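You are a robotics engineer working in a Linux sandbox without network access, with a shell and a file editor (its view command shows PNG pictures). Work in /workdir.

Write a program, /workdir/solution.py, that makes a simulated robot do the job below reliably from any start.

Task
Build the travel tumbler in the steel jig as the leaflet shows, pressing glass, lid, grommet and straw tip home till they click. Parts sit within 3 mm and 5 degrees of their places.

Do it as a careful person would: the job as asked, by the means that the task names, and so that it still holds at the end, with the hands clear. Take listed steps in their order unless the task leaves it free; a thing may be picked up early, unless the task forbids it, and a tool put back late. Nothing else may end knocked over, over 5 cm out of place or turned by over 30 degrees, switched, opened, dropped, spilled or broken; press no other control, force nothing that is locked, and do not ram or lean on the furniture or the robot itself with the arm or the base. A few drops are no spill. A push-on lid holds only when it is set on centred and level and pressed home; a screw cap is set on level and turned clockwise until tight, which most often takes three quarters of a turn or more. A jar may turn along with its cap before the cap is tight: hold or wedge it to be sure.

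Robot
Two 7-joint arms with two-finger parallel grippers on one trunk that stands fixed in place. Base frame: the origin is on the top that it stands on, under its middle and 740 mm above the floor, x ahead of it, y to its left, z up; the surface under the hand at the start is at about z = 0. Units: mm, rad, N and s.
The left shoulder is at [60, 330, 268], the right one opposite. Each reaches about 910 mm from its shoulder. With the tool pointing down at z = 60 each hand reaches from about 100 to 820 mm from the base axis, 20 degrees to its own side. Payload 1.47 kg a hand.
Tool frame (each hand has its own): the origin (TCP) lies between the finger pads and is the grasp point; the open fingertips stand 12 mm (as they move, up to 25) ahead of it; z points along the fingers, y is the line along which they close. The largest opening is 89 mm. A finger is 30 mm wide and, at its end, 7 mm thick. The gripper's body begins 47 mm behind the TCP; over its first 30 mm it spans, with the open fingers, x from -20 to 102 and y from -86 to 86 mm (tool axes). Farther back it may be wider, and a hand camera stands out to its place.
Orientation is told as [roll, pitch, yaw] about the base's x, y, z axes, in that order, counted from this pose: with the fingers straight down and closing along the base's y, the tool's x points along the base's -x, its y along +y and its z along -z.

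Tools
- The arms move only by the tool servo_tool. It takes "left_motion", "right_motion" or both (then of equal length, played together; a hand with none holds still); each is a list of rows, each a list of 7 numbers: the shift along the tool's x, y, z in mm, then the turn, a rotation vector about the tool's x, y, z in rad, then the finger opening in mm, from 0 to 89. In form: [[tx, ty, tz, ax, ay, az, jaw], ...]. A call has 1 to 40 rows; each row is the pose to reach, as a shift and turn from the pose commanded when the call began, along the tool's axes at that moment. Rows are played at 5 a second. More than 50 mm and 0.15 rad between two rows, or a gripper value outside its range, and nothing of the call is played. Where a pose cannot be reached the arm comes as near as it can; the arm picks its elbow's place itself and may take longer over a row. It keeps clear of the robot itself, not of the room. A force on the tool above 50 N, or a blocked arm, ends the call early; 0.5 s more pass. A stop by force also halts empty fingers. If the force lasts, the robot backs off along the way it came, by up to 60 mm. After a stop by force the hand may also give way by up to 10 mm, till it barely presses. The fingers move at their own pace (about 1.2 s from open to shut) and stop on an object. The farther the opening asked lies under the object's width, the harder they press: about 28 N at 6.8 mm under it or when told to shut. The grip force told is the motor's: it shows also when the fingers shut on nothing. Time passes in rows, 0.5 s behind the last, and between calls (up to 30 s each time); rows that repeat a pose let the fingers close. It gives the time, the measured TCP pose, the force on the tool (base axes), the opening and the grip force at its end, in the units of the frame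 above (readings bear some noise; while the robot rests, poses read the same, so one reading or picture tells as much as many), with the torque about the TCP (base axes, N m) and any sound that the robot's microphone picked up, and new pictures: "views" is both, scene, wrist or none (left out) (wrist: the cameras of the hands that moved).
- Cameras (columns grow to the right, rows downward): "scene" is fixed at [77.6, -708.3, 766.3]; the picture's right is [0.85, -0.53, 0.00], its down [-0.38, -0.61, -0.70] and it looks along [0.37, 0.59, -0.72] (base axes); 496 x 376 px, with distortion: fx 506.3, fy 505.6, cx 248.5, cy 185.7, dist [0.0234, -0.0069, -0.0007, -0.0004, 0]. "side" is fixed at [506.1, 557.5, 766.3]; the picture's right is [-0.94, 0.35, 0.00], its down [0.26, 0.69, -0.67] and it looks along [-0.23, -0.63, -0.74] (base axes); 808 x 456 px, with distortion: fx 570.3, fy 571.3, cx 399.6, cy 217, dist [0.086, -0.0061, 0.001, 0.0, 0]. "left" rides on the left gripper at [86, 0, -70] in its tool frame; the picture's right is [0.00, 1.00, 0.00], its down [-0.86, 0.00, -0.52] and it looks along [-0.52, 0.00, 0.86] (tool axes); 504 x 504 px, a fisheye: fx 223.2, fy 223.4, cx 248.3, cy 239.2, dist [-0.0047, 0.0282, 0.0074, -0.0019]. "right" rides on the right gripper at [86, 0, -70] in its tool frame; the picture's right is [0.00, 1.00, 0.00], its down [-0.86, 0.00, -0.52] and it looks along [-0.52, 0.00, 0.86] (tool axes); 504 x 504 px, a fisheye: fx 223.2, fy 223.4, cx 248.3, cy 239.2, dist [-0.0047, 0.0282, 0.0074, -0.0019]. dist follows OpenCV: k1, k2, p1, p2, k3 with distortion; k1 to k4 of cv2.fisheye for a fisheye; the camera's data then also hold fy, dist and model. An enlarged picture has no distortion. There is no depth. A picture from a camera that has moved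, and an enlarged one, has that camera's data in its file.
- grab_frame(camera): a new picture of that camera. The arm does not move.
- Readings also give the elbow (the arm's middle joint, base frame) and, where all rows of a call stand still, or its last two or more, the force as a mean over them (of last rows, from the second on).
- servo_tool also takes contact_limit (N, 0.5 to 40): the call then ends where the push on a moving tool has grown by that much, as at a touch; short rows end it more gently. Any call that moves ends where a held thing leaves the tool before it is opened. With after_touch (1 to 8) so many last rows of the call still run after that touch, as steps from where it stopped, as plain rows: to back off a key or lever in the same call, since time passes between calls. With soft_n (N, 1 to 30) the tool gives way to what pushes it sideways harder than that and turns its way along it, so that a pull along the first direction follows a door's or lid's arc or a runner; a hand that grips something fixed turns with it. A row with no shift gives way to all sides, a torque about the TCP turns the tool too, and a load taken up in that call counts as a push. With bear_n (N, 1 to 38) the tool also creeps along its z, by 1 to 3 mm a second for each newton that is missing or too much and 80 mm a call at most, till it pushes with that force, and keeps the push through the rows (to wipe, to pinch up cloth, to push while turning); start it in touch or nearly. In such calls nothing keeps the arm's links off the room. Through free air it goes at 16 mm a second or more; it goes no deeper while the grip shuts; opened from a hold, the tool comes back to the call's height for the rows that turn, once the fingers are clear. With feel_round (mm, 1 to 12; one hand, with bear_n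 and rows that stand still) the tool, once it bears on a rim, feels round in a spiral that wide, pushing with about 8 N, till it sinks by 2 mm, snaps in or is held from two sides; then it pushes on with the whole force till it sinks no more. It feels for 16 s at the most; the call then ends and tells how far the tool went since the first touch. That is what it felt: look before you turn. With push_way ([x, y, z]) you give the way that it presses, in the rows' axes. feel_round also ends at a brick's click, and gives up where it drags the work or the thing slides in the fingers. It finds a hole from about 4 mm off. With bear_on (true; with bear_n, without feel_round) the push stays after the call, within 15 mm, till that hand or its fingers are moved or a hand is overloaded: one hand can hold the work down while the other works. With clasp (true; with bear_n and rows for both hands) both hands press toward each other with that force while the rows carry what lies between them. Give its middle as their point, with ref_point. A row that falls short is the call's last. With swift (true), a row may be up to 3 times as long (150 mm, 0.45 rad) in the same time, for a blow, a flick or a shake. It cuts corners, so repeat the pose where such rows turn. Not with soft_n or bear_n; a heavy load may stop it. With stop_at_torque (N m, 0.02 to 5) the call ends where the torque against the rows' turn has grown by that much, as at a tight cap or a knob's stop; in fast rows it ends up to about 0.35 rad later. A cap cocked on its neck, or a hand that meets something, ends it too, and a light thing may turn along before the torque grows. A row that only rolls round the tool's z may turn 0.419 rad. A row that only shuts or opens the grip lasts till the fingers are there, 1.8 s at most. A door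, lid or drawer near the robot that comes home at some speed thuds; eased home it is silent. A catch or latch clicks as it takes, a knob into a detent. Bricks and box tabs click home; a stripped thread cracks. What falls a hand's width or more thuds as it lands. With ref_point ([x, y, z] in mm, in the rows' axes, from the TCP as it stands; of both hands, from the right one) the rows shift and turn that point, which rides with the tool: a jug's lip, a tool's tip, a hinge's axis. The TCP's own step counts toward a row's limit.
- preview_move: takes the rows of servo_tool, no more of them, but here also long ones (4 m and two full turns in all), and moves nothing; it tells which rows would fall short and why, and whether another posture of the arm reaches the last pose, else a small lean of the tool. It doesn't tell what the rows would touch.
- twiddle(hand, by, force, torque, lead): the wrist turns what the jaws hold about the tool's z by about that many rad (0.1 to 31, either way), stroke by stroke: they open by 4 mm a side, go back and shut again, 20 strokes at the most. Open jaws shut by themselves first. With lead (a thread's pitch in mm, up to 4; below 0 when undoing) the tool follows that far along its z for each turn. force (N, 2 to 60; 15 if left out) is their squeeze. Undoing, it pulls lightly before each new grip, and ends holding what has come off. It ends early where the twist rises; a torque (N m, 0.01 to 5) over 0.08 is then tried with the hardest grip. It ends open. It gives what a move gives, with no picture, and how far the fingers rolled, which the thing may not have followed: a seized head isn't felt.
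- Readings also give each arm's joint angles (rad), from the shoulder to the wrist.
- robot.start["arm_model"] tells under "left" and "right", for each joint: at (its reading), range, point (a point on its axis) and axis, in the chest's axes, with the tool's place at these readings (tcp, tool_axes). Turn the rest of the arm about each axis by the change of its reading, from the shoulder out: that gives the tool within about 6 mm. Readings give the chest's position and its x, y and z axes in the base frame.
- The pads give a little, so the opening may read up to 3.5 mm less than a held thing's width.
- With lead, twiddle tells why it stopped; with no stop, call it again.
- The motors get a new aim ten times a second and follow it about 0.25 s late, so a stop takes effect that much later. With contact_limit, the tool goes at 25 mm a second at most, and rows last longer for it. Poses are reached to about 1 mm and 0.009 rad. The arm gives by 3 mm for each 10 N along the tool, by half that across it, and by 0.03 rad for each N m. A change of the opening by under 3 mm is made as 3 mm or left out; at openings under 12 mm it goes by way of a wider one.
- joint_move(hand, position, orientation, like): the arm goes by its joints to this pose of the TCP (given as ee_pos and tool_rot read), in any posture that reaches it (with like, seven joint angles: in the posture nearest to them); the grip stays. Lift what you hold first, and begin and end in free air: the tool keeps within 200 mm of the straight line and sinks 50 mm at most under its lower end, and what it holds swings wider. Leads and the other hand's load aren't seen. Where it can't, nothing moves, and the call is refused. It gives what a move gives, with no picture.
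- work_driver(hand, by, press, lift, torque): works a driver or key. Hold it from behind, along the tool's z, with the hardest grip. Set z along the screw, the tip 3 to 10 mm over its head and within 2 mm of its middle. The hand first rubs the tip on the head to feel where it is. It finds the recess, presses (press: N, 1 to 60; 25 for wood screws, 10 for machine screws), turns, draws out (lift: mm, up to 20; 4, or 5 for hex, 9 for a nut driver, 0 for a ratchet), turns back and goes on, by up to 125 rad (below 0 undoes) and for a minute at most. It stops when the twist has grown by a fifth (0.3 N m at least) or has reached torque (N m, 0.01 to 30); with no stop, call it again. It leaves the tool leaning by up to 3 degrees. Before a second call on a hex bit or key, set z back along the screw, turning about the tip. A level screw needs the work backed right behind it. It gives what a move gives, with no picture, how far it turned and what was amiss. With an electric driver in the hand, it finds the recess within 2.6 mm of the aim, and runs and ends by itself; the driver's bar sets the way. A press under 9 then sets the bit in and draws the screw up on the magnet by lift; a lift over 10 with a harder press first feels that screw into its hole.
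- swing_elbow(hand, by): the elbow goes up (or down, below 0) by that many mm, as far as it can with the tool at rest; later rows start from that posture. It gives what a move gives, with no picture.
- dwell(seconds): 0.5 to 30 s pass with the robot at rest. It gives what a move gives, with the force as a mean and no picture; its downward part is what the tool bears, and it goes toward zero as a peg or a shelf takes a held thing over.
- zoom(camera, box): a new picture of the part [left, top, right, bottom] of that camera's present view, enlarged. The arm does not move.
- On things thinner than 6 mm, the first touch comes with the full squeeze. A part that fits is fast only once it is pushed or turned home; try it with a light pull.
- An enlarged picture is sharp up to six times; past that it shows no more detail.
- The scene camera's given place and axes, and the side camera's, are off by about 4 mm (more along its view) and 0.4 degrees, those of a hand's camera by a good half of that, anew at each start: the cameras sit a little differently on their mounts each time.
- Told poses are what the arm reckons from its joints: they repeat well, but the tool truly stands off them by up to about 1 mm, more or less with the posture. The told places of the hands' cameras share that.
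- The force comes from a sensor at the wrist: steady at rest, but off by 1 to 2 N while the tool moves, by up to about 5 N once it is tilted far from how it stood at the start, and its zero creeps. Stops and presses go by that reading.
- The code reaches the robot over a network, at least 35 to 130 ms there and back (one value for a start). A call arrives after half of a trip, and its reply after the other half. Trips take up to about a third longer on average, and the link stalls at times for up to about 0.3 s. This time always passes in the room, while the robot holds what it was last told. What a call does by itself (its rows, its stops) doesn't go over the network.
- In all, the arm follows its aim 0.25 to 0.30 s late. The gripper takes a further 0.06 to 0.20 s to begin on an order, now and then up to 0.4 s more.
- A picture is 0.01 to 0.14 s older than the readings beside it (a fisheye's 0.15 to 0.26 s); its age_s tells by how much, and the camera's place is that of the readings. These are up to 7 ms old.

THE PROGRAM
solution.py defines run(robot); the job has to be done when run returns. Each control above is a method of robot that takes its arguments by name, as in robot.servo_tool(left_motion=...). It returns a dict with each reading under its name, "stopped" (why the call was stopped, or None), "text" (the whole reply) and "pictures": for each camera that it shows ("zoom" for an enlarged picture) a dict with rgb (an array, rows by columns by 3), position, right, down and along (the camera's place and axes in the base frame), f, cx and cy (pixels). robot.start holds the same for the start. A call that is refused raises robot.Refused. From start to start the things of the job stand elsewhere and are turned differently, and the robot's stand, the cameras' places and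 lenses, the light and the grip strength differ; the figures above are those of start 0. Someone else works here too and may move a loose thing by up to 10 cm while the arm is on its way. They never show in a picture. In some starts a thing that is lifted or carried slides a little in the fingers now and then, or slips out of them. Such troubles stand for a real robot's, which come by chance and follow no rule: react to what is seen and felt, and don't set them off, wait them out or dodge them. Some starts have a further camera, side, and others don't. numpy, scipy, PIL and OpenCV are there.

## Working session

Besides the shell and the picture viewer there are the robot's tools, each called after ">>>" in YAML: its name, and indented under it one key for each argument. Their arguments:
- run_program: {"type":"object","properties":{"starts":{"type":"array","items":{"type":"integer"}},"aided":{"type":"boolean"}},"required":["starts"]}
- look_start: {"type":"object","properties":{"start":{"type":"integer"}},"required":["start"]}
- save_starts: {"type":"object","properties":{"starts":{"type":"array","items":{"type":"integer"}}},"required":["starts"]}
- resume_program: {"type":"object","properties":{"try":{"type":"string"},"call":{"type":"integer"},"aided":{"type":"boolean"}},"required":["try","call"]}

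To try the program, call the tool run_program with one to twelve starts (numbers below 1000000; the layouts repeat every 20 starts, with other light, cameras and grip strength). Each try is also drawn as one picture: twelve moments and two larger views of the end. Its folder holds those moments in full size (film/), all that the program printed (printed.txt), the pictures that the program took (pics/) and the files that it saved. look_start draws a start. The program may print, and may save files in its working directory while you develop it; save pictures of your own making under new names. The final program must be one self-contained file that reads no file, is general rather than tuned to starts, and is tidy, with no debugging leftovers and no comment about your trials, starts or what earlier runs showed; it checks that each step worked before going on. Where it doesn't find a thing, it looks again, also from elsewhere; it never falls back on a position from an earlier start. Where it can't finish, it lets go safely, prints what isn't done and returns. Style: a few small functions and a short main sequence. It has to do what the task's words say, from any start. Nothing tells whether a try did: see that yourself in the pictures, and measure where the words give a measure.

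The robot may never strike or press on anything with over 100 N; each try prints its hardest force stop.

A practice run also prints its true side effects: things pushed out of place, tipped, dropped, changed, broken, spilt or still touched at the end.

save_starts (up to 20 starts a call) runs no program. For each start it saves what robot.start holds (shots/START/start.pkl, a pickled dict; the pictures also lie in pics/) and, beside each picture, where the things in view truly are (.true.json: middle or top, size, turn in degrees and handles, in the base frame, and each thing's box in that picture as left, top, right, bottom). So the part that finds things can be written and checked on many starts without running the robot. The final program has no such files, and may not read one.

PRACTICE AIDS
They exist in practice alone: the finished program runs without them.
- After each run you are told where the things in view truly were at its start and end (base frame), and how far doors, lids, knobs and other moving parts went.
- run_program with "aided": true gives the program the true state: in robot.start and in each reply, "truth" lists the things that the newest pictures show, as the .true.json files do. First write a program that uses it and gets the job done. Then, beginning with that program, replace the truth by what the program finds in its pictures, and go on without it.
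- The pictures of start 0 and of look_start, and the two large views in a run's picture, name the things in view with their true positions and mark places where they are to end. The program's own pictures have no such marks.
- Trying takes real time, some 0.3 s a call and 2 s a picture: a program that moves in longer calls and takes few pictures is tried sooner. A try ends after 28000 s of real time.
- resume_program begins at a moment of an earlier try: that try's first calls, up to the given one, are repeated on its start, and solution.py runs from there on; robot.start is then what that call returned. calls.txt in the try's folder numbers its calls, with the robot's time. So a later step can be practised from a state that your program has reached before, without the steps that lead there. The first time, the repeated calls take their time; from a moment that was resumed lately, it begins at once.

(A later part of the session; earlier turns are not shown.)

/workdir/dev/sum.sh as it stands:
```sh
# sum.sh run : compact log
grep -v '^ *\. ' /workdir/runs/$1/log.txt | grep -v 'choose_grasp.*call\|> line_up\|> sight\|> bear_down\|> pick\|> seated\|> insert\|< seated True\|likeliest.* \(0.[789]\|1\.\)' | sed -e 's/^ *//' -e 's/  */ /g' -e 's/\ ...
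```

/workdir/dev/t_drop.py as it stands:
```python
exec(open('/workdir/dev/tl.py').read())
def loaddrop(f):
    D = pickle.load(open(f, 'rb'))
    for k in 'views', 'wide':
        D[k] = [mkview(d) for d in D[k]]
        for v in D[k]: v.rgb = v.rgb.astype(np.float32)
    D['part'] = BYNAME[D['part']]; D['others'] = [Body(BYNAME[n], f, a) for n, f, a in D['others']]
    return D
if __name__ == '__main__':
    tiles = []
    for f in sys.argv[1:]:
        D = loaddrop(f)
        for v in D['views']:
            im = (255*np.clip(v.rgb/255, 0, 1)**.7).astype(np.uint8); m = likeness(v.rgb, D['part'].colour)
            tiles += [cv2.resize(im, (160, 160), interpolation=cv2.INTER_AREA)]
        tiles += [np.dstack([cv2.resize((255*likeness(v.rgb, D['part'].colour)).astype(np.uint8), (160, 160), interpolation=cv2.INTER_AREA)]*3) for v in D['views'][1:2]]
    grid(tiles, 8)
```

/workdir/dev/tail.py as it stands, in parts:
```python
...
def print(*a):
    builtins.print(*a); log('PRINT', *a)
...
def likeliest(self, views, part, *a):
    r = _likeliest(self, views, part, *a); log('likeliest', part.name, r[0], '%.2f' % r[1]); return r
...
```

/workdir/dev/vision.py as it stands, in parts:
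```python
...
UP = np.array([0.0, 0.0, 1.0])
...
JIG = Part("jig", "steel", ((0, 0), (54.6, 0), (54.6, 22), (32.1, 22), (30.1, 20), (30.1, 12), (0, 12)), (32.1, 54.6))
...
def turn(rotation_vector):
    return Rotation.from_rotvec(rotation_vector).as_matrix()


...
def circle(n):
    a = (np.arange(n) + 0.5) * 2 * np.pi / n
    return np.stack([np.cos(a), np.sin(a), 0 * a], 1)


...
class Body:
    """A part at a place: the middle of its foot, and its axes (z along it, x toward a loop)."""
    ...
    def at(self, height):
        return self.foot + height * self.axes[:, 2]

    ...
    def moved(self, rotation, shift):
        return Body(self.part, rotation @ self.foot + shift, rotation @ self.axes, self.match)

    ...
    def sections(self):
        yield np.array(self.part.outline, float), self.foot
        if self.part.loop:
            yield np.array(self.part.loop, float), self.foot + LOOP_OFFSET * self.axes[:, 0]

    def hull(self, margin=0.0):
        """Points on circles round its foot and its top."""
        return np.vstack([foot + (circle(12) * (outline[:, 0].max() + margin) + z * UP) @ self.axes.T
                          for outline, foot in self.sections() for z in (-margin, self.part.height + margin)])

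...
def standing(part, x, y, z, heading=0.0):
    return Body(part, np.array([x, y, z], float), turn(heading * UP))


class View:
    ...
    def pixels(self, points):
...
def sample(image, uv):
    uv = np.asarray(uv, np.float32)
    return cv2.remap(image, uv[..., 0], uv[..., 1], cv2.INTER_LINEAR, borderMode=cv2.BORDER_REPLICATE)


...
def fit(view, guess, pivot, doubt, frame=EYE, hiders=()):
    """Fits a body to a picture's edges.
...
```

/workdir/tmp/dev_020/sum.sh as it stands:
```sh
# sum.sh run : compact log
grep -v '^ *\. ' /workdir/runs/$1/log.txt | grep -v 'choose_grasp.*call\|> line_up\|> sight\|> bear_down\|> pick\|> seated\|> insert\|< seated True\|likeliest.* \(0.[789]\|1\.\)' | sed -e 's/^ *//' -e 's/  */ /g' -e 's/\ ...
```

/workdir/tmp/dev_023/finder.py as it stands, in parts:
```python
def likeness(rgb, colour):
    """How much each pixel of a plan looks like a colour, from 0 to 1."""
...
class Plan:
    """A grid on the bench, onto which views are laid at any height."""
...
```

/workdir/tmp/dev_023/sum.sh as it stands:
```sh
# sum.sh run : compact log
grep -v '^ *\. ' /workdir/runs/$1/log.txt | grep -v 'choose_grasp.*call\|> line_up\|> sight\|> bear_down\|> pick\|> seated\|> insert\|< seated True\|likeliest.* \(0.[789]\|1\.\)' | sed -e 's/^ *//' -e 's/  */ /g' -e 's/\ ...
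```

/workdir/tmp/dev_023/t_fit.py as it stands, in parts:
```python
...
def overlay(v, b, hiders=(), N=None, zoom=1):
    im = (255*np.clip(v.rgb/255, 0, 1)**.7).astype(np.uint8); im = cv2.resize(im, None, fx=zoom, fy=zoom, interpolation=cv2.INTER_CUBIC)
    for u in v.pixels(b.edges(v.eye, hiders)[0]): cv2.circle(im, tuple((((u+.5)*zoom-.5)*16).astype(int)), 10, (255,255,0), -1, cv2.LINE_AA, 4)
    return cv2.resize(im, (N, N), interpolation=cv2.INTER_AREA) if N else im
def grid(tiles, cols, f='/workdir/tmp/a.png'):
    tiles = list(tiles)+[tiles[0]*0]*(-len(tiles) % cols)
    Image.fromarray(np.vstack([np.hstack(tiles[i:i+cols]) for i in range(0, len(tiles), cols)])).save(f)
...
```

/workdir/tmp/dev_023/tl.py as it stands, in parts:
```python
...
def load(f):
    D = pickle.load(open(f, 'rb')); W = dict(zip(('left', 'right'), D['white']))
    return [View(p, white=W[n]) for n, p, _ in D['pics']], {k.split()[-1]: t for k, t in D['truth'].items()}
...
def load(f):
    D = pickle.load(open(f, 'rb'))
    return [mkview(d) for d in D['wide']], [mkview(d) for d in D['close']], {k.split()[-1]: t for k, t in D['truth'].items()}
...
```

```bash
cd /workdir && for r in runs/02[458]_*; do echo -n "$(basename $r) "; sh dev/sum.sh $(basename $r) 200 | sed -n '/settle right straw call/,/install right straw tip/p' | grep 'fit straw m' | tail -1 | cut -c11-; done
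```

```text
024_start30 m0.92 mid [287.7 9.2 118.1] moved [-0. 1.9 0.1] tilt [0.2 -1.1] ERR [-0.3 2.2 0.1] T 0 87.0 #261
024_start31 m0.91 mid [355.4 82.6 117.7] moved [0. 1.3 0.1] tilt [-0. -0.7] ERR [-0.6 0.6 -0.3] T 0 97.0 #251
024_start32 m0.90 mid [401.6 -47.9 117.6] moved [0. 2.4 1.] tilt [0. -1.4] ERR [0.6 2.1 -0.4] T 0 94.0 #269
024_start33 m0.97 mid [359.5 63.8 117.4] moved [0.7 1.3 -1.6] tilt [0.1 -0.5] ERR [0.5 0.8 -0.6] T 0 77.0 #250
024_start34 m0.95 mid [259.3 107.8 118.5] moved [-0.4 1.1 0.9] tilt [0.2 -0.7] ERR [-1.7 1.8 0.5] T 0 100.0 #224
024_start35 m0.96 mid [320.2 44.1 118.8] moved [-0.5 -0.1 0.5] tilt [0.1 -0.1] ERR [-0.8 0.1 0.8] T 0 100.0 #229
024_start36 m0.95 mid [389.5 79.3 117.6] moved [0.1 1.6 -1.] tilt [0.1 -0.4] ERR [-0.5 0.3 -0.4] T 0 101.0 #265
024_start37 024_start38 m0.97 mid [262.1 38.7 117.3] moved [0.2 1.7 -0.5] tilt [0.1 -0.8] ERR [0.1 0.7 -0.7] T 0 86.0 #260
024_start39 m0.90 mid [254.1 58.3 117.6] moved [-0.2 1.2 -0.5] tilt [-0.1 -0.7] ERR [0.1 0.3 -0.4] T 0 97.0 #259
024_start40 m0.97 mid [343.9 -45.4 118.5] moved [-0.1 0.7 0.5] tilt [0.1 -0.2] ERR [-0.1 0.6 0.5] T 0 88.0 #251
024_start42 m0.96 mid [278.2 48.3 118.7] moved [-0.2 1. 0.5] tilt [0.1 -0.3] ERR [0.2 0.3 0.7] T 0 88.0 #236
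025_start41 m0.92 mid [200.4 75.7 118.2] moved [-0.2 1.4 -0.7] tilt [-0.2 -0.6] ERR [0.4 2.7 0.2] T 0 90.0 #271
025_start43 025_start44 m0.94 mid [286.7 -122.6 117.7] moved [0.3 1.7 -0.7] tilt [0.3 -0.9] ERR [-0.3 0.4 -0.3] T 0 89.0 #250
025_start45 m0.92 mid [362.3 48.2 118.1] moved [0.1 0.4 0.5] tilt [0. -0.1] ERR [0.3 1.2 0.1] T 0 87.0 #239
025_start46 m0.96 mid [293.2 5.8 118.3] moved [-0.4 1.4 -0.2] tilt [0.2 -1.] ERR [-0.8 1.8 0.3] T 0 103.0 #227
025_start47 m0.94 mid [244.6 48.6 118.6] moved [-0.3 1.2 0.4] tilt [0. -0.7] ERR [-0.4 1.6 0.6] T 0 83.0 #254
025_start48 m0.95 mid [311.8 -112.3 118.3] moved [0.7 1.5 -0.9] tilt [0. -0.6] ERR [0.8 1.7 0.3] T 0 102.0 #253
025_start49 m0.92 mid [293.7 -92. 118.] moved [0.3 1.2 0.3] tilt [0. -0.7] ERR [-1.3 1. -0.] T 0 96.0 #223
025_start52 m0.92 mid [399.6 -49.2 117.7] moved [-0.1 1.3 -0.2] tilt [0.4 -0.5] ERR [-0.4 0.8 -0.3] T 0 100.0 #283
025_start57 m0.88 mid [397.8 -94.9 117.2] moved [-0.2 2.1 0.1] tilt [0.1 -1.] ERR [-0.2 2.1 -0.8] T 0 80.0 #235
025_start59 m0.94 mid [253.7 59.8 117.7] moved [-0.4 1.6 -0.5] tilt [-0. -0.9] ERR [0.7 1.8 -0.3] T 0 90.0 #271
025_start60 m0.97 mid [343.2 -46.9 119.1] moved [0.1 -0.6 -0.2] tilt [0. 0.3] ERR [0.2 0.1 1.1] T 0 88.0 #247
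028_start100 m0.97 mid [343. -47.1 118.1] moved [0.2 -0. -0.5] tilt [-0.1 0.4] ERR [1. -0.1 0.1] T 0 91.0 #246
028_start104 m0.94 mid [287. -122.2 118.4] moved [0.1 1.2 -0.5] tilt [-0. -0.3] ERR [-0. 0.8 0.4] T 0 92.0 #246
028_start108 m0.96 mid [310.8 -113.1 118.2] moved [0.6 0.9 -0.6] tilt [0. -0.3] ERR [0.8 -0.1 0.2] T 0 101.0 #243
```

```bash
cd /workdir && mkdir -p tmp/dev_027 && cp dev/{vision,finder,motion,job,tail}.py tmp/dev_027/
cat > dev/t_tumb.py <<'EOF'
exec(open('/workdir/dev/t_drop.py').read().split("if __name__")[0])
from scipy.spatial.transform import Rotation
def tumbled(views, part, place):
    """The likeliest poses of a part that lies any way near a place: it shows within its colour in all views."""
    strays = [cv2.distanceTransform(np.uint8(likeness(view.rgb, part.colour) < 0.5), cv2.DIST_L2, 3)
              * np.linalg.norm(place - view.eye) / view.focal[0] for view in views]
    model = standing(part, 0, 0, -part.height / 2)
    points = np.vstack([foot + r * circle(16) + z * UP for outline, foot in model.sections() for r, z in outline])
    points = points[np.random.default_rng(1).permutation(len(points))[:100]]

    def misfit(states):
        spots = states[:, None, :3] + np.einsum("kij,nj->kni", turn(states[:, 3:]), points)
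        sunk = np.maximum(-spots[..., 2].min(1), 0)
        return 0.1 * sunk + sum(np.log1p(sample(stray.astype(np.float32), view.pixels(spots))).mean(1) for stray, view in zip(strays, views))

    rng = np.random.default_rng(0)
    states = np.c_[np.tile(place + 15 * UP, (N, 1)), Rotation.random(N, random_state=rng).as_rotvec()]
    costs = misfit(states)
    for step, spread in enumerate(np.geomspace(1, 0.015, IT)):
        trials = states + spread * rng.normal(size=states.shape) * [12, 12, 8, 0.4, 0.4, 0.4]
        better = (new := misfit(trials)) < costs
        states[better], costs[better] = trials[better], new[better]
        if step % 20 == 19:
            order = np.argsort(costs)[:len(costs) // 2].repeat(2)
            states, costs = states[order], costs[order]
    best = states[np.argmin(costs)]
    return model.moved(turn(best[3:]), best[:3]), costs.min()
N, IT = 300, 100
if __name__ == '__main__':
    tiles = []
    for f in sys.argv[1:]:
        D = loaddrop(f); part = D['part']; T = D['truth']; t = time.time()
        b, c = tumbled(D['views'], part, D['place']); t = time.time() - t
        fits = [fit(v, b, b.at(part.height/2), [1, 1, 1, .05, .05, .05], hiders=D['others']) for v in D['views']]
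        h = b.hull(); mid = (h.max(0)+h.min(0))/2 if part.loop else b.at(part.height/2)
        print(f[9:], 'cost %.2f' % c, 'err', mid-T['centre'], 'tilt %.0f / %d' % (np.degrees(b.tilt), T['tilt']), 'm', np.array([s.match for s in fits]), 'tilts', np.degrees([s.tilt for s in fits]).round(), '%.1fs' % t)
        tiles.append(overlay(D['views'][1], b, D['others'], 250))
    grid(tiles, 6)
EOF
python dev/t_tumb.py runs/026_*/drop_ring.pkl runs/026_*/drop_tip.pkl
```

```text
start61/drop_ring.pkl cost 0.23 err [-0.24 -4.3   1.01] tilt 4 / 0 m [0.77 0.76 0.79] tilts [0. 1. 1.] 0.5s
start62/drop_ring.pkl cost 0.22 err [ 0.98 -0.32  0.29] tilt 174 / 0 m [0.76 0.76 0.77] tilts [180. 180. 179.] 0.5s
start63/drop_ring.pkl cost 0.42 err [2.69 3.42 1.88] tilt 26 / 28 m [0.81 0.87 0.88] tilts [28. 27. 27.] 0.5s
start64/drop_ring.pkl cost 0.47 err [-0.29 -1.18 -2.76] tilt 173 / 0 m [0.81 0.77 0.91] tilts [179. 180. 179.] 0.5s
start65/drop_ring.pkl cost 0.54 err [ 3.24 -1.99 -0.32] tilt 4 / 0 m [0.63 0.77 0.71] tilts [1. 1. 0.] 0.5s
start66/drop_ring.pkl cost 0.25 err [ 1.13  2.43 -0.86] tilt 171 / 0 m [0.75 0.76 0.72] tilts [180. 179. 179.] 0.5s
start67/drop_ring.pkl cost 0.33 err [ 2.51 -0.24 -2.54] tilt 151 / 33 m [0.86 0.82 0.86] tilts [147. 147. 147.] 0.5s
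start68/drop_ring.pkl cost 0.19 err [-3.38 -0.34 -2.18] tilt 1 / 0 m [0.76 0.77 0.71] tilts [0. 0. 1.] 0.5s
start69/drop_ring.pkl cost 0.18 err [-0.53  1.46 -1.34] tilt 176 / 0 m [0.75 0.75 0.73] tilts [180. 180. 177.] 0.5s
start70/drop_ring.pkl cost 0.44 err [ 5.84 -2.48  1.67] tilt 4 / 0 m [0.75 0.73 0.82] tilts [0. 1. 0.] 0.5s
start72/drop_ring.pkl cost 3.02 err [  7.62   1.83 -50.41] tilt 111 / 51 m [0.15 0.29 0.13] tilts [115. 111. 116.] 0.5s
start77/drop_ring.pkl cost 0.25 err [1.93 0.75 5.09] tilt 90 / 90 m [0.64 0.68 0.6 ] tilts [90. 90. 90.] 0.5s
start61/drop_tip.pkl cost 0.28 err [-0.38  1.28 -3.3 ] tilt 6 / 0 m [0.95 0.95 0.92] tilts [0. 0. 0.] 0.5s
start62/drop_tip.pkl cost 0.17 err [-0.61  0.25  0.29] tilt 100 / 97 m [0.62 0.64 0.73] tilts [98. 95. 97.] 0.5s
start63/drop_tip.pkl cost 0.00 err [11.92  0.59  3.26] tilt 4 / 17 m [0. 0. 0.] tilts [4. 4. 4.] 0.5s
start64/drop_tip.pkl cost 0.31 err [-2.41 -0.95 -1.71] tilt 4 / 0 m [0. 0. 0.] tilts [4. 4. 4.] 0.5s
start65/drop_tip.pkl cost 0.17 err [-0.87  0.48 -0.07] tilt 98 / 97 m [0.63 0.77 0.78] tilts [101.  98. 105.] 0.5s
start66/drop_tip.pkl cost 0.06 err [6.39 1.24 6.26] tilt 14 / 98 m [0.32 0.29 0.39] tilts [17. 16. 14.] 0.5s
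start67/drop_tip.pkl cost 0.00 err [ 27.69  23.25 -26.48] tilt 84 / 30 m [0. 0. 0.] tilts [84. 84. 84.] 0.5s
start68/drop_tip.pkl cost 0.23 err [-0.33 -1.57  0.48] tilt 95 / 97 m [0.83 0.84 0.75] tilts [98. 95. 99.] 0.5s
start69/drop_tip.pkl cost 1.09 err [  -4.56   24.83 -209.93] tilt 13 / 7 m [0.46 0.22 0.39] tilts [13. 16. 20.] 0.5s
start70/drop_tip.pkl cost 0.20 err [ 2.97 -8.57  5.7 ] tilt 13 / 97 m [0.37 0.31 0.36] tilts [12. 13. 15.] 0.5s
start72/drop_tip.pkl cost 0.23 err [-0.99 -0.12 -0.05] tilt 118 / 97 m [0.54 0.68 0.44] tilts [116. 103. 111.] 0.5s
start77/drop_tip.pkl cost 0.32 err [ 0.4  -0.79 -1.91] tilt 4 / 0 m [0.91 0.96 0.91] tilts [0. 0. 0.] 0.5s
```

View /workdir/tmp/a.png

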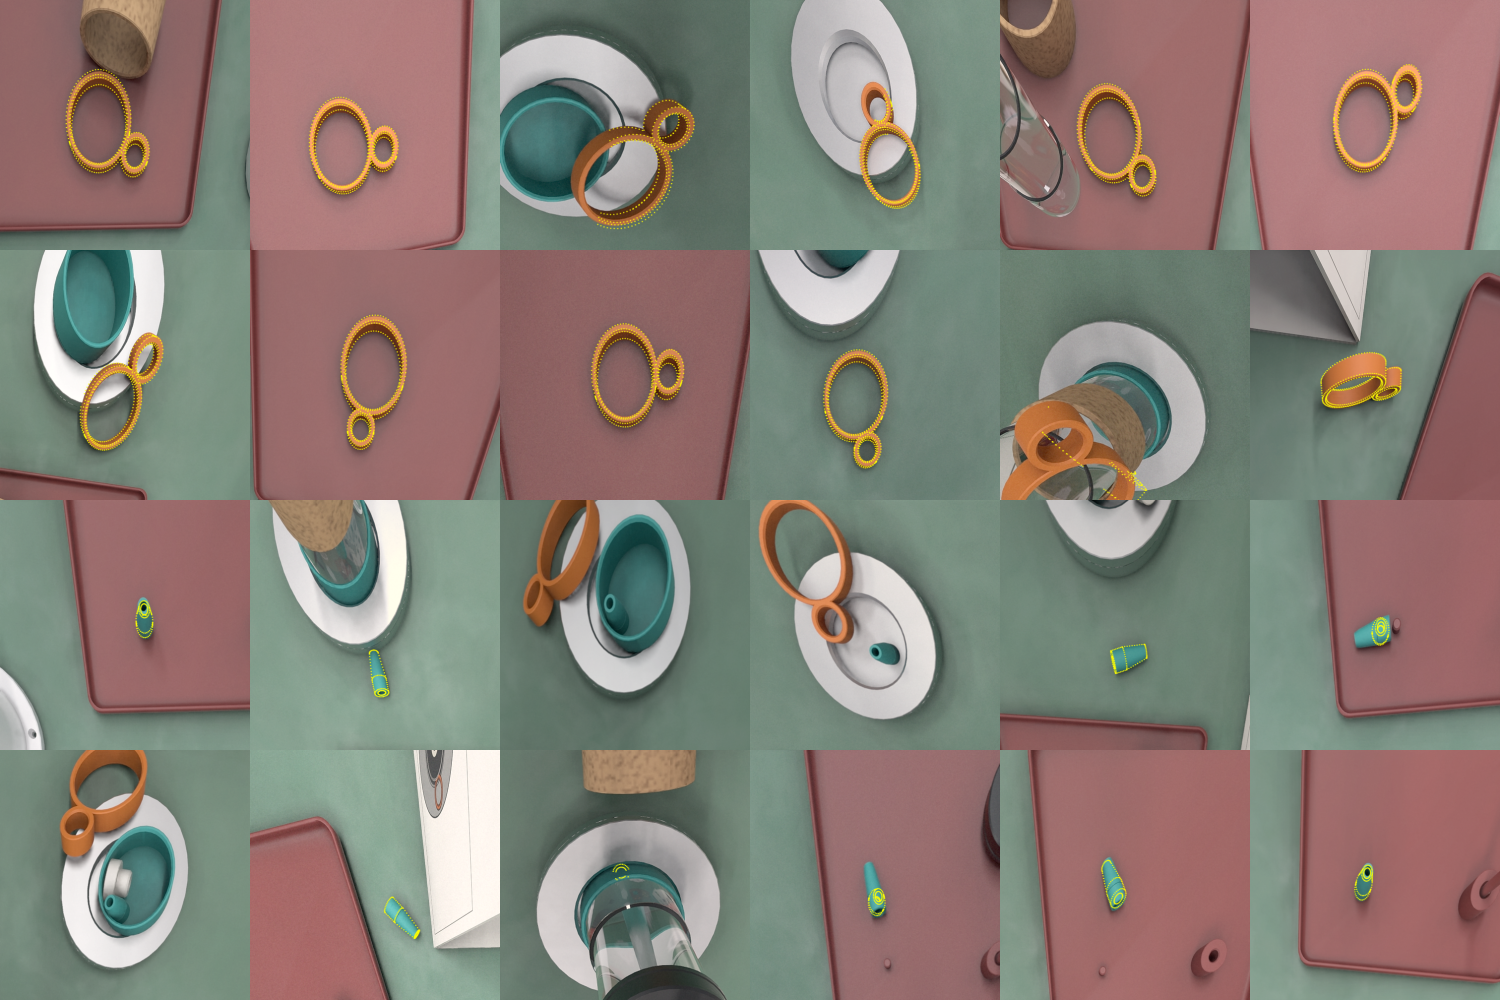

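```bash
cd /workdir && cat > dev/t_tumb.py <<'EOF'
exec(open('/workdir/dev/t_drop.py').read().split("if __name__")[0])
from scipy.spatial.transform import Rotation
def border_distance(view, colour, place):
    """How far each pixel lies outside a colour, in mm at a place; below zero inside it."""
    inside = likeness(view.rgb, colour) > 0.5
    out, deep = (cv2.distanceTransform(np.uint8(mask), cv2.DIST_L2, 3) for mask in (~inside, inside))
    return (out - deep) * np.float32(np.linalg.norm(place - view.eye) / view.focal[0])

def tumbled(views, part, place):
    """The pose of a part that lies any way near a place, such that it fills its colour in all views."""
    borders, model = [border_distance(view, part.colour, place) for view in views], standing(part, 0, 0, -part.height / 2)
    points = np.vstack([foot + r * circle(16) + z * UP for outline, foot in model.sections() for r, z in outline])

    def misfit(states):
        spots, total = states[:, None, :3] + points @ turn(states[:, 3:]).swapaxes(1, 2), 0
        for view, border in zip(views, borders):
            uv = view.pixels(spots)
            stray = sample(border, uv)
            outmost = np.take_along_axis(stray, (uv @ circle(16)[:, :2].T).argmax(1), 1)
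            total += np.log1p(np.maximum(stray, 0)).mean(1) + W * np.log1p(np.abs(outmost)).mean(1)
        return total

    rng = np.random.default_rng(SEED)
    states = np.c_[np.tile(place, (N, 1)), Rotation.random(N, random_state=rng).as_rotvec()]
    costs = misfit(states)
    for step, spread in enumerate(np.geomspace(1, 0.03, IT)):
        trials = states + spread * rng.normal(size=states.shape) * [10, 10, 10, 0.4, 0.4, 0.4]
        trial_costs = misfit(trials)
        states, costs = np.where((trial_costs < costs)[:, None], trials, states), np.minimum(trial_costs, costs)
        if step % 20 == 19:
            order = np.argsort(costs)[:N // 2].repeat(2)
            states, costs = states[order], costs[order]
    return model.moved(turn(states[0, 3:]), states[0, :3]), costs.min()
N, IT, W, SEED = 200, 120, 0.5, 0
if __name__ == '__main__':
    tiles = []
    for f in sys.argv[1:]:
        D = loaddrop(f); part = D['part']; T = D['truth']; t = time.time()
        b, c = tumbled(D['views'], part, D['place'] + 15*UP); t = time.time() - t
        fits = [fit(v, b, b.at(part.height/2), [1, 1, 1, .05, .05, .05], hiders=[o for o in D['others'] if o.part is not JIG]) for v in D['views']]
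        h = b.hull(); mid = (h.max(0)+h.min(0))/2 if part.loop else b.at(part.height/2)
        print(f[9:], 'cost %.2f' % c, 'err', mid-T['centre'], 'tilt %.0f / %d' % (np.degrees(b.tilt), T['tilt']), 'm', np.array([s.match for s in fits]), 'tilts', np.degrees([s.tilt for s in fits]).round(), '%.1fs' % t)
        tiles.append(overlay(D['views'][1], b, (), 200))
    grid(tiles, 7)
EOF
python dev/t_tumb.py runs/026_*/drop_ring.pkl runs/026_*/drop_tip.pkl | cut -c1-150; python dev/t_tumb.py runs/026_*/drop_{grommet,boot,band,lid}.pkl | cut -c1-150
```

```text
start61/drop_ring.pkl cost 0.99 err [-0.16 -4.19  0.95] tilt 175 / 0 m [0.76 0.76 0.79] tilts [180. 180. 179.] 1.3s
start62/drop_ring.pkl cost 0.84 err [ 1.03 -0.42  0.34] tilt 178 / 0 m [0.75 0.75 0.78] tilts [180. 180. 179.] 0.8s
start63/drop_ring.pkl cost 1.28 err [2.49 2.39 1.66] tilt 29 / 28 m [0.8  0.88 0.89] tilts [28. 27. 27.] 0.8s
start64/drop_ring.pkl cost 1.12 err [-0.43 -1.28 -1.36] tilt 179 / 0 m [0.78 0.77 0.91] tilts [180. 180. 180.] 0.8s
start65/drop_ring.pkl cost 1.57 err [ 2.82 -1.97 -0.22] tilt 176 / 0 m [0.63 0.77 0.71] tilts [179. 179. 180.] 0.8s
start66/drop_ring.pkl cost 0.97 err [1.25 2.37 0.16] tilt 2 / 0 m [0.76 0.76 0.74] tilts [0. 0. 1.] 0.8s
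start67/drop_ring.pkl cost 1.10 err [ 2.34 -0.28 -2.53] tilt 148 / 33 m [0.87 0.83 0.86] tilts [147. 147. 147.] 0.8s
start68/drop_ring.pkl cost 0.95 err [-3.44 -0.32 -2.02] tilt 2 / 0 m [0.76 0.77 0.72] tilts [0. 0. 1.] 0.8s
start69/drop_ring.pkl cost 0.92 err [-0.38  1.59  0.23] tilt 3 / 0 m [0.75 0.74 0.72] tilts [0. 0. 3.] 0.8s
start70/drop_ring.pkl cost 1.10 err [ 5.5  -2.58  0.37] tilt 176 / 0 m [0.74 0.73 0.82] tilts [180. 179. 179.] 0.8s
start72/drop_ring.pkl cost 5.95 err [ 16.81  -0.1  -37.83] tilt 70 / 51 m [0.25 0.22 0.17] tilts [72. 69. 67.] 0.8s
start77/drop_ring.pkl cost 1.04 err [1.12 0.4  3.44] tilt 90 / 90 m [0.66 0.69 0.6 ] tilts [89. 90. 90.] 0.8s
start61/drop_tip.pkl cost 1.21 err [0.12 0.18 0.96] tilt 2 / 0 m [0.97 0.94 0.97] tilts [0. 1. 0.] 0.5s
start62/drop_tip.pkl cost 0.81 err [-0.84  0.35 -0.15] tilt 94 / 97 m [0.66 0.63 0.73] tilts [98. 94. 96.] 0.5s
start63/drop_tip.pkl cost 2.35 err [31.81 -2.07 -8.96] tilt 76 / 17 m [0.   0.28 0.18] tilts [76. 77. 83.] 0.5s
start64/drop_tip.pkl cost 1.14 err [-2.09 -0.74 -1.17] tilt 2 / 0 m [0. 0. 0.] tilts [2. 2. 2.] 0.5s
start65/drop_tip.pkl cost 0.78 err [-0.83  0.84 -1.4 ] tilt 101 / 97 m [0.7  0.78 0.77] tilts [100.  98. 105.] 0.5s
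start66/drop_tip.pkl cost 1.01 err [-1.22  3.02 -6.78] tilt 122 / 98 m [0.45 0.66 0.47] tilts [115. 100. 117.] 0.5s
start67/drop_tip.pkl cost 1.29 err [28.89 14.22 -4.59] tilt 93 / 30 m [0.   0.   0.67] tilts [93. 93. 87.] 0.5s
start68/drop_tip.pkl cost 0.82 err [-0.47 -1.18 -1.43] tilt 91 / 97 m [0.82 0.84 0.64] tilts [94. 95. 96.] 0.5s
start69/drop_tip.pkl cost 2.58 err [  -3.1    22.96 -215.97] tilt 11 / 7 m [0.66 0.   0.57] tilts [17. 11. 13.] 0.5s
start70/drop_tip.pkl cost 0.95 err [-0.93  1.44 -3.51] tilt 106 / 97 m [0.73 0.74 0.7 ] tilts [ 99. 102.  98.] 0.5s
start72/drop_tip.pkl cost 1.14 err [-0.43  0.27 -0.83] tilt 110 / 97 m [0.73 0.73 0.74] tilts [100. 100. 102.] 0.5s
start77/drop_tip.pkl cost 1.15 err [ 0.23 -1.05 -0.3 ] tilt 2 / 0 m [0.9  0.95 0.93] tilts [0. 0. 0.] 0.5s
start61/drop_grommet.pkl cost 1.60 err [  20.44   36.31 -147.03] tilt 95 / 0 m [0.25 0.27 0.18] tilts [ 92. 100.  96.] 1.0s
start62/drop_grommet.pkl cost 1.20 err [-0.1  -1.57 11.85] tilt 168 / 0 m [0.39 0.41 0.29] tilts [174. 164. 169.] 0.5s
start63/drop_grommet.pkl cost 1.05 err [-0.4  -0.08  0.85] tilt 68 / 65 m [0.83 0.71 0.91] tilts [65. 65. 65.] 0.5s
start64/drop_grommet.pkl cost 0.77 err [-1.21 -0.88  0.29] tilt 67 / 64 m [0.83 0.92 0.57] tilts [65. 65. 65.] 0.6s
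start65/drop_grommet.pkl cost 1.31 err [ -8.11 -17.68 -11.09] tilt 69 / 57 m [0.13 0.1  0.11] tilts [69. 69. 69.] 0.6s
start66/drop_grommet.pkl cost 1.62 err [  11.54  -39.74 -144.07] tilt 90 / 0 m [0.14 0.32 0.31] tilts [ 89. 101.  96.] 0.6s
start67/drop_grommet.pkl cost 1.46 err [-37.05   5.99 -12.15] tilt 105 / 106 m [0.24 0.11 0.  ] tilts [104. 108. 105.] 0.6s
start68/drop_grommet.pkl cost 1.65 err [   5.85  -44.4  -148.62] tilt 92 / 33 m [0.28 0.29 0.4 ] tilts [ 94. 101.  84.] 0.6s
start69/drop_grommet.pkl cost 1.46 err [ 1.24 -1.18 -2.77] tilt 159 / 180 m [0.62 0.58 0.41] tilts [161. 160. 163.] 0.6s
start70/drop_grommet.pkl cost 1.41 err [ 20.63   3.47 -11.46] tilt 80 / 90 m [0.18 0.12 0.1 ] tilts [79. 83. 81.] 0.6s
start72/drop_grommet.pkl cost 1.52 err [  21.51   36.28 -145.65] tilt 88 / 0 m [0.29 0.12 0.12] tilts [96. 87. 89.] 0.6s
start77/drop_grommet.pkl cost 1.40 err [ 0.63 -1.29 -2.25] tilt 106 / 65 m [0.47 0.48 0.35] tilts [105. 106. 102.] 0.6s
start63/drop_boot.pkl cost 0.66 err [ 0.48  0.43 -0.28] tilt 17 / 18 m [0.96 0.86 0.82] tilts [18. 18. 18.] 0.6s
start64/drop_boot.pkl cost 1.11 err [ 1.79 -0.3   1.79] tilt 166 / 11 m [0.76 0.74 0.69] tilts [169. 169. 169.] 0.7s
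start65/drop_boot.pkl cost 0.86 err [2.39 0.26 1.89] tilt 162 / 18 m [0.59 0.7  0.72] tilts [163. 162. 162.] 0.6s
start67/drop_boot.pkl cost 0.82 err [-0.99 -0.55 -0.17] tilt 18 / 16 m [0.84 0.78 0.8 ] tilts [16. 16. 16.] 0.6s
start70/drop_boot.pkl cost 0.75 err [ 1.63 -1.73  0.71] tilt 17 / 18 m [0.81 0.81 0.76] tilts [17. 17. 17.] 0.6s
start61/drop_band.pkl cost 0.80 err [-1.32 -1.04 -0.12] tilt 89 / 90 m [0.62 0.64 0.68] tilts [87. 91. 90.] 0.5s
start62/drop_band.pkl cost 1.02 err [ 0.4   0.05 -0.12] tilt 179 / 0 m [0.81 0.79 0.89] tilts [180. 180. 180.] 0.5s
start66/drop_band.pkl cost 3.91 err [ 0.99 -1.58 -3.63] tilt 178 / 0 m [0.66 0.85 0.86] tilts [179. 180. 180.] 0.5s
start69/drop_band.pkl cost 0.78 err [-0.47  0.   -3.03] tilt 90 / 90 m [0.67 0.62 0.68] tilts [93. 90. 90.] 0.5s
start72/drop_band.pkl cost 1.05 err [ 0.4   0.56 -0.78] tilt 1 / 0 m [0.75 0.79 0.81] tilts [0. 0. 0.] 0.5s
start68/drop_lid.pkl cost 1.78 err [-2.09  3.7   7.73] tilt 100 / 0 m [0.13 0.19 0.14] tilts [ 98. 100.  97.] 0.7s
start77/drop_lid.pkl cost 5.43 err [  -1.64   -5.78 -135.  ] tilt 70 / 0 m [0.85 0.46 0.  ] tilts [60. 71. 70.] 0.7s
```

View /workdir/tmp/a.png

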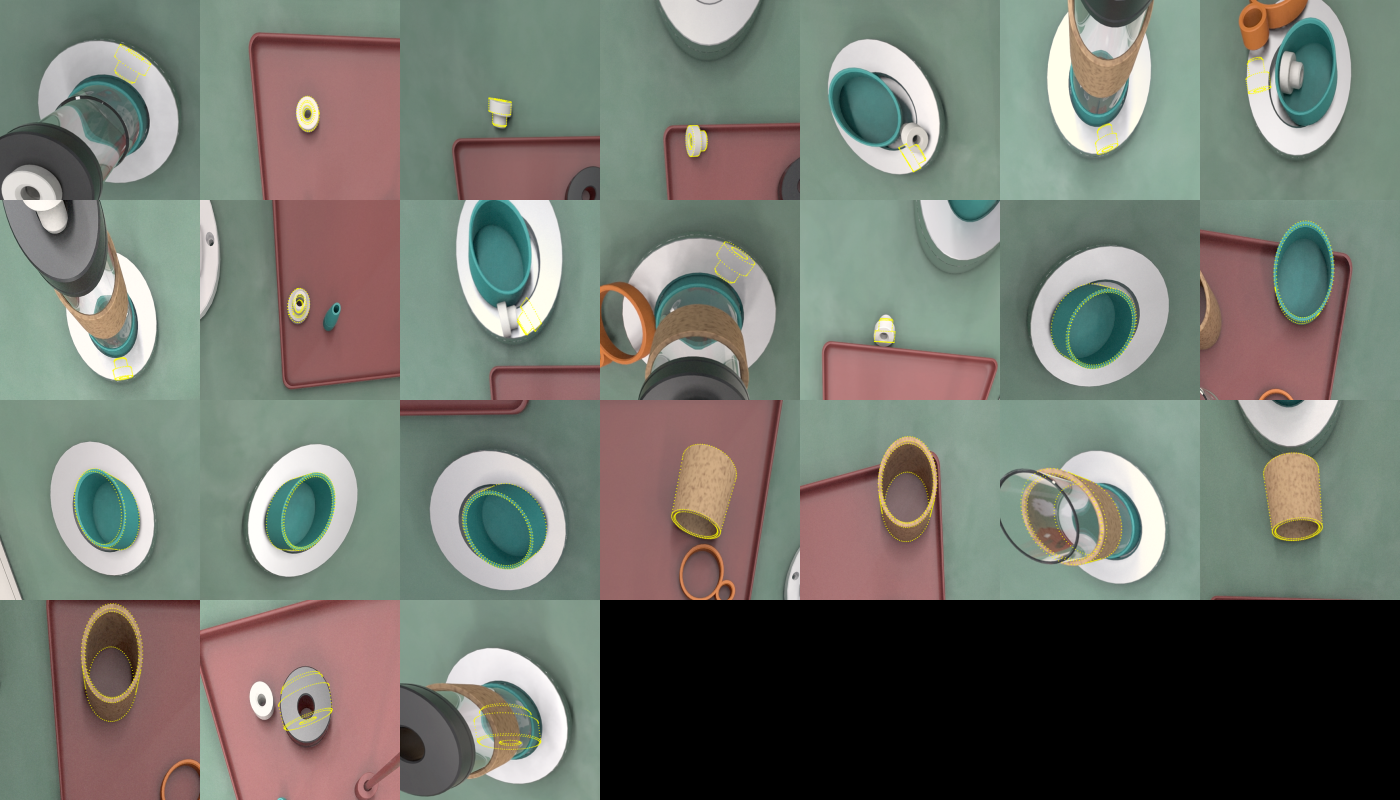

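```bash
cd /workdir && cat > dev/t_tumb2.py <<'EOF'
exec(open('/workdir/dev/t_tumb.py').read().split("if __name__ == '__main__':\n    tiles")[0])
def refined(views, body, hiders):
    matches = []
    for view in 2 * views:
        body = fit(view, body, body.at(body.part.height / 2), [1.5, 1.5, 1.5, 0.12, 0.12, 0.12], hiders=hiders)
        matches.append(body.match)
    return Body(body.part, body.foot, body.axes, np.mean(matches[-3:]))
if __name__ == '__main__':
    tiles = []
    for f in sys.argv[1:]:
        D = loaddrop(f); part = D['part']; T = D['truth']; t = time.time()
        z = 15 if T['centre'][2] < 80 else T['centre'][2]
        b, c = tumbled(D['views'], part, D['place'] + z*UP)
        flip = Body(part, b.top, b.axes * [1, -1, -1])
        both = [refined(D['views'], x, [o for o in D['others'] if o.part is not JIG and o.part is not part]) for x in (b, flip)]
        b = max(both, key=lambda s: s.match + 0.05*s.axes[2, 2]); t = time.time() - t
        mid = b.at(part.height/2) + 11.5*b.axes[:, 0]*bool(part.loop)
        print(f[14:-4], 'cost %.2f' % c, 'err', (mid-T['centre']).round(1), 'tilt %.0f / %d' % (np.degrees(b.tilt), T['tilt']), 'm', np.array([s.match for s in both]), 'tilts', np.degrees([s.tilt for s in both]).round(), '%.1fs' % t)
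        tiles.append(overlay(D['views'][1], b, (), 200))
    grid(tiles, 7)
EOF
(python dev/t_tumb2.py runs/026_*/drop_ring.pkl runs/026_*/drop_tip.pkl > tmp/o1.txt &  python dev/t_tumb2.py runs/026_*/drop_{grommet,boot,band,lid}.pkl > tmp/o2.txt; wait); cat tmp/o1.txt tmp/o2.txt
```

```text
61/drop_ring cost 0.99 err [-0.7 -2.1 -1.6] tilt 0 / 0 m [0.77 0.77] tilts [180.   0.] 12.2s
62/drop_ring cost 0.84 err [ 1.4 -1.  -0.8] tilt 1 / 0 m [0.76 0.76] tilts [180.   1.] 11.4s
63/drop_ring cost 1.28 err [1.5 0.7 0.4] tilt 27 / 28 m [0.85 0.85] tilts [ 27. 153.] 11.3s
64/drop_ring cost 1.12 err [ 1.3 -1.2 -0.5] tilt 0 / 0 m [0.82 0.81] tilts [180.   0.] 11.2s
65/drop_ring cost 1.57 err [ 1.2  0.5 -1.3] tilt 0 / 0 m [0.71 0.69] tilts [180.   0.] 11.0s
66/drop_ring cost 0.97 err [ 0.7 -1.4 -0.9] tilt 1 / 0 m [0.75 0.75] tilts [  1. 179.] 11.0s
67/drop_ring cost 1.10 err [-0.8 -1.3  0.1] tilt 33 / 33 m [0.85 0.85] tilts [147.  33.] 11.6s
68/drop_ring cost 0.95 err [-0.  -0.6 -1.4] tilt 1 / 0 m [0.75 0.75] tilts [  1. 179.] 11.0s
69/drop_ring cost 0.92 err [-0.1  0.3 -0.4] tilt 2 / 0 m [0.74 0.75] tilts [  2. 176.] 10.9s
70/drop_ring cost 1.10 err [ 1.4 -1.6 -0.6] tilt 1 / 0 m [0.76 0.76] tilts [179.   1.] 11.3s
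72/drop_ring cost 2.21 err [ 0.9 -0.5  2.4] tilt 50 / 51 m [0.76 0.74] tilts [130.  50.] 10.5s
77/drop_ring cost 1.04 err [0.3 0.2 0.3] tilt 90 / 90 m [0.63 0.64] tilts [90. 90.] 12.3s
61/drop_tip cost 1.21 err [ 0.6  0.5 -0.8] tilt 0 / 0 m [0.95 0.27] tilts [  0. 176.] 3.1s
62/drop_tip cost 0.81 err [-1.3 -0.4 -3.2] tilt 97 / 97 m [0.72 0.56] tilts [97. 84.] 2.4s
63/drop_tip cost 2.35 err [ 32.7  -5.1 -10.6] tilt 95 / 17 m [0.25 0.24] tilts [ 95. 103.] 1.7s
64/drop_tip cost 1.14 err [-2.1 -0.7 -1.2] tilt 2 / 0 m [0. 0.] tilts [  2. 178.] 0.6s
65/drop_tip cost 0.78 err [-1.6  0.6 -2. ] tilt 105 / 97 m [0.75 0.51] tilts [105.  75.] 2.1s
66/drop_tip cost 1.01 err [-0.8  1.3 -1.2] tilt 100 / 98 m [0.81 0.5 ] tilts [100.  72.] 2.1s
67/drop_tip cost 1.29 err [30.3 15.3 -4.2] tilt 91 / 30 m [0.22 0.29] tilts [87. 91.] 1.0s
68/drop_tip cost 0.82 err [-0.3 -1.7 -0.6] tilt 99 / 97 m [0.79 0.57] tilts [99. 79.] 2.0s
69/drop_tip cost 4.92 err [   3.3   18.7 -145.6] tilt 69 / 7 m [0.47 0.39] tilts [ 69. 107.] 1.7s
70/drop_tip cost 0.95 err [-2.   0.7 -4.3] tilt 98 / 97 m [0.74 0.38] tilts [98. 71.] 2.2s
72/drop_tip cost 1.14 err [-1.9  1.6 -4.6] tilt 100 / 97 m [0.72 0.35] tilts [100.  71.] 2.3s
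77/drop_tip cost 1.15 err [-0.1 -0.9 -1.8] tilt 0 / 0 m [0.93 0.31] tilts [  0. 179.] 2.6s
61/drop_grommet cost 1.67 err [2.3 0.2 3.3] tilt 6 / 0 m [0.35 0.16] tilts [  6. 129.] 3.2s
62/drop_grommet cost 1.20 err [-2.7 -0.3 -2.9] tilt 12 / 0 m [0.45 0.87] tilts [174.  12.] 2.8s
63/drop_grommet cost 1.05 err [-0.8  0.3 -0.6] tilt 65 / 65 m [0.83 0.35] tilts [ 65. 117.] 3.4s
64/drop_grommet cost 0.77 err [-0.8 -1.5  2.9] tilt 69 / 64 m [0.76 0.4 ] tilts [ 69. 111.] 2.9s
65/drop_grommet cost 1.31 err [  2.9 -11.4 -14.9] tilt 51 / 57 m [0.15 0.1 ] tilts [ 51. 109.] 2.7s
66/drop_grommet cost 5.70 err [ 0.1 -2.1  5.9] tilt 81 / 0 m [0.12 0.19] tilts [74. 81.] 2.6s
67/drop_grommet cost 1.46 err [-36.3   9.8 -10.3] tilt 96 / 106 m [0.13 0.09] tilts [96. 82.] 3.0s
68/drop_grommet cost 2.13 err [-0.2 -1.3  0. ] tilt 32 / 33 m [0.48 0.24] tilts [32. 84.] 3.1s
69/drop_grommet cost 1.46 err [ 0.2  0.6 -8.2] tilt 160 / 180 m [0.63 0.53] tilts [160.  25.] 3.4s
70/drop_grommet cost 1.41 err [ 14.2   5.3 -13.6] tilt 49 / 90 m [0.17 0.19] tilts [ 49. 120.] 3.0s
72/drop_grommet cost 3.69 err [ 22.6  -2.6 -43.7] tilt 97 / 0 m [0.18 0.11] tilts [97. 73.] 1.6s
77/drop_grommet cost 1.40 err [-2.5 -2.9 -1.6] tilt 102 / 65 m [0.39 0.28] tilts [102.  69.] 4.0s
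63/drop_boot cost 0.66 err [0.2 0.4 0. ] tilt 18 / 18 m [0.88 0.73] tilts [ 18. 162.] 7.8s
64/drop_boot cost 1.11 err [ 1.8 -0.8 -0.4] tilt 11 / 11 m [0.72 0.9 ] tilts [169.  11.] 8.1s
65/drop_boot cost 0.86 err [ 1.6  0.5 -0.7] tilt 18 / 18 m [0.69 0.8 ] tilts [162.  18.] 9.1s
67/drop_boot cost 0.82 err [-1.1 -1.  -0.7] tilt 16 / 16 m [0.8  0.69] tilts [ 16. 164.] 9.1s
70/drop_boot cost 0.75 err [ 0.7 -2.   0.1] tilt 17 / 18 m [0.78 0.67] tilts [ 17. 163.] 8.2s
61/drop_band cost 0.80 err [-1.5 -1.   0.3] tilt 90 / 90 m [0.65 0.66] tilts [90. 90.] 10.7s
62/drop_band cost 1.02 err [ 0.8 -0.1  0.4] tilt 0 / 0 m [0.83 0.83] tilts [180.   0.] 9.6s
66/drop_band cost 3.34 err [ 0.1 -1.5 -0. ] tilt 0 / 0 m [0.85 0.88] tilts [  0. 180.] 7.4s
69/drop_band cost 0.78 err [-1.3 -0.3  0.6] tilt 90 / 90 m [0.67 0.67] tilts [90. 90.] 10.4s
72/drop_band cost 1.05 err [ 0.2 -0.1 -0.1] tilt 0 / 0 m [0.78 0.78] tilts [  0. 180.] 9.2s
68/drop_lid cost 1.78 err [-0.8  3.8  2.7] tilt 24 / 0 m [0.4  0.19] tilts [ 24. 110.] 10.1s
77/drop_lid cost 1.97 err [-0.3 -1.1 -0.5] tilt 1 / 0 m [0.69 0.23] tilts [  1. 152.] 5.8s
```

```bash
cd /workdir && cat > dev/t_gate.py <<'EOF'
exec(open('/workdir/dev/t_drop.py').read().split("if __name__")[0])
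for f in sys.argv[1:]:
    D = loaddrop(f); part = D['part']; T = D['truth']; c = np.array(T['centre'])
    plan = Plan(D['mid'], 140, 140, 1.0); jig = [o for o in D['others'] if o.part is JIG][0]
    out = []
    for taken in D['others'], [o for o in D['others'] if o.part is not JIG]:
        p, s = plan.likeliest(D['wide'], part, taken); out.append('%.2f d%3.0f' % (s, np.linalg.norm((p-c)[:2])))
    print(f[14:-4].replace('/drop', ''), 'tilt', T['tilt'], 'z', c[2], 'fromjig %.0f' % np.linalg.norm((c-jig.foot)[:2]), ' | '.join(out))
EOF
python dev/t_gate.py runs/026_*/drop_ring.pkl runs/026_*/drop_tip.pkl runs/026_*/drop_{grommet,boot,band,lid}.pkl; python - <<'EOF'
import pickle
s=pickle.load(open('/workdir/shots/0/start.pkl','rb'))
for j in s['arm_model']['right']['joints'] if 'joints' in s['arm_model']['right'] else []: print(j['range'])
print(s['arm_model']['right'].keys())
EOF
```

```text
61_ring tilt 0 z 11.0 fromjig 262 1.04 d 12 | 1.04 d 12
62_ring tilt 0 z 11.0 fromjig 262 1.06 d 13 | 1.06 d 13
63_ring tilt 28 z 36.0 fromjig 41 0.31 d 20 | 0.63 d 13
64_ring tilt 0 z 28.0 fromjig 47 0.89 d 13 | 0.89 d 13
65_ring tilt 0 z 11.0 fromjig 233 1.07 d 13 | 1.07 d 13
66_ring tilt 0 z 11.0 fromjig 260 1.06 d 11 | 1.06 d 11
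67_ring tilt 33 z 24.0 fromjig 58 0.59 d 13 | 0.59 d 13
68_ring tilt 0 z 11.0 fromjig 285 1.07 d 12 | 1.07 d 12
69_ring tilt 0 z 11.0 fromjig 271 1.03 d 12 | 1.03 d 12
70_ring tilt 0 z 6.0 fromjig 109 0.96 d 17 | 0.96 d 17
72_ring tilt 51 z 147.0 fromjig 14 0.17 d172 | 0.17 d172
77_ring tilt 90 z 24.0 fromjig 273 0.18 d355 | 0.18 d355
61_tip tilt 0 z 21.0 fromjig 326 0.87 d  1 | 0.87 d  1
62_tip tilt 97 z 7.0 fromjig 72 0.77 d  3 | 0.77 d  3
63_tip tilt 17 z 34.0 fromjig 15 0.00 d 58 | 0.58 d 35
64_tip tilt 0 z 28.0 fromjig 17 0.00 d 67 | 0.00 d 12
65_tip tilt 97 z 7.0 fromjig 106 0.70 d 10 | 0.70 d 10
66_tip tilt 98 z 12.0 fromjig 283 0.81 d 10 | 0.81 d 10
67_tip tilt 30 z 36.0 fromjig 16 0.00 d 49 | 0.58 d 34
68_tip tilt 97 z 7.0 fromjig 237 0.00 d201 | 0.13 d266
69_tip tilt 7 z 229.0 fromjig 1 0.16 d177 | 0.24 d 30
70_tip tilt 97 z 12.0 fromjig 176 0.81 d  7 | 0.81 d  7
72_tip tilt 97 z 12.0 fromjig 236 0.82 d  7 | 0.82 d  7
77_tip tilt 0 z 21.0 fromjig 289 0.87 d  1 | 0.87 d  1
61_grommet tilt 0 z 165.0 fromjig 2 0.23 d 53 | 0.51 d 43
62_grommet tilt 0 z 15.0 fromjig 201 1.11 d  1 | 1.11 d  1
63_grommet tilt 65 z 10.0 fromjig 166 0.57 d335 | 0.64 d196
64_grommet tilt 64 z 15.0 fromjig 121 0.71 d  2 | 0.71 d  2
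65_grommet tilt 57 z 32.0 fromjig 33 0.36 d116 | 0.62 d  8
66_grommet tilt 0 z 165.0 fromjig 1 0.23 d 54 | 0.48 d 45
67_grommet tilt 106 z 31.0 fromjig 8 0.26 d 54 | 0.59 d 45
68_grommet tilt 33 z 170.0 fromjig 2 0.18 d 89 | 0.50 d 44
69_grommet tilt 180 z 15.0 fromjig 296 0.92 d  2 | 0.92 d  2
70_grommet tilt 90 z 34.0 fromjig 43 0.34 d 16 | 0.55 d 23
72_grommet tilt 0 z 165.0 fromjig 1 0.43 d169 | 0.60 d 44
77_grommet tilt 65 z 10.0 fromjig 130 0.64 d  1 | 0.64 d  1
63_boot tilt 18 z 33.0 fromjig 7 0.07 d170 | 0.91 d  3
64_boot tilt 11 z 24.0 fromjig 227 1.00 d  2 | 1.00 d  2
65_boot tilt 18 z 34.0 fromjig 11 0.14 d155 | 0.98 d  3
67_boot tilt 16 z 33.0 fromjig 8 0.16 d140 | 0.94 d  3
70_boot tilt 18 z 33.0 fromjig 11 0.16 d105 | 1.00 d  3
61_band tilt 90 z 34.0 fromjig 205 0.61 d  1 | 0.61 d  1
62_band tilt 0 z 26.0 fromjig 157 1.08 d  1 | 1.08 d  1
66_band tilt 0 z 95.0 fromjig 1 0.08 d146 | 0.12 d 30
69_band tilt 90 z 29.0 fromjig 95 0.62 d  1 | 0.62 d  1
72_band tilt 0 z 26.0 fromjig 212 1.05 d  1 | 1.05 d  1
68_lid tilt 0 z 19.0 fromjig 178 1.04 d  1 | 1.04 d  1
77_lid tilt 0 z 152.0 fromjig 0 0.58 d162 | 0.58 d162
dict_keys(['at', 'range', 'point', 'axis', 'slides', 'tcp', 'tool_axes'])
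```

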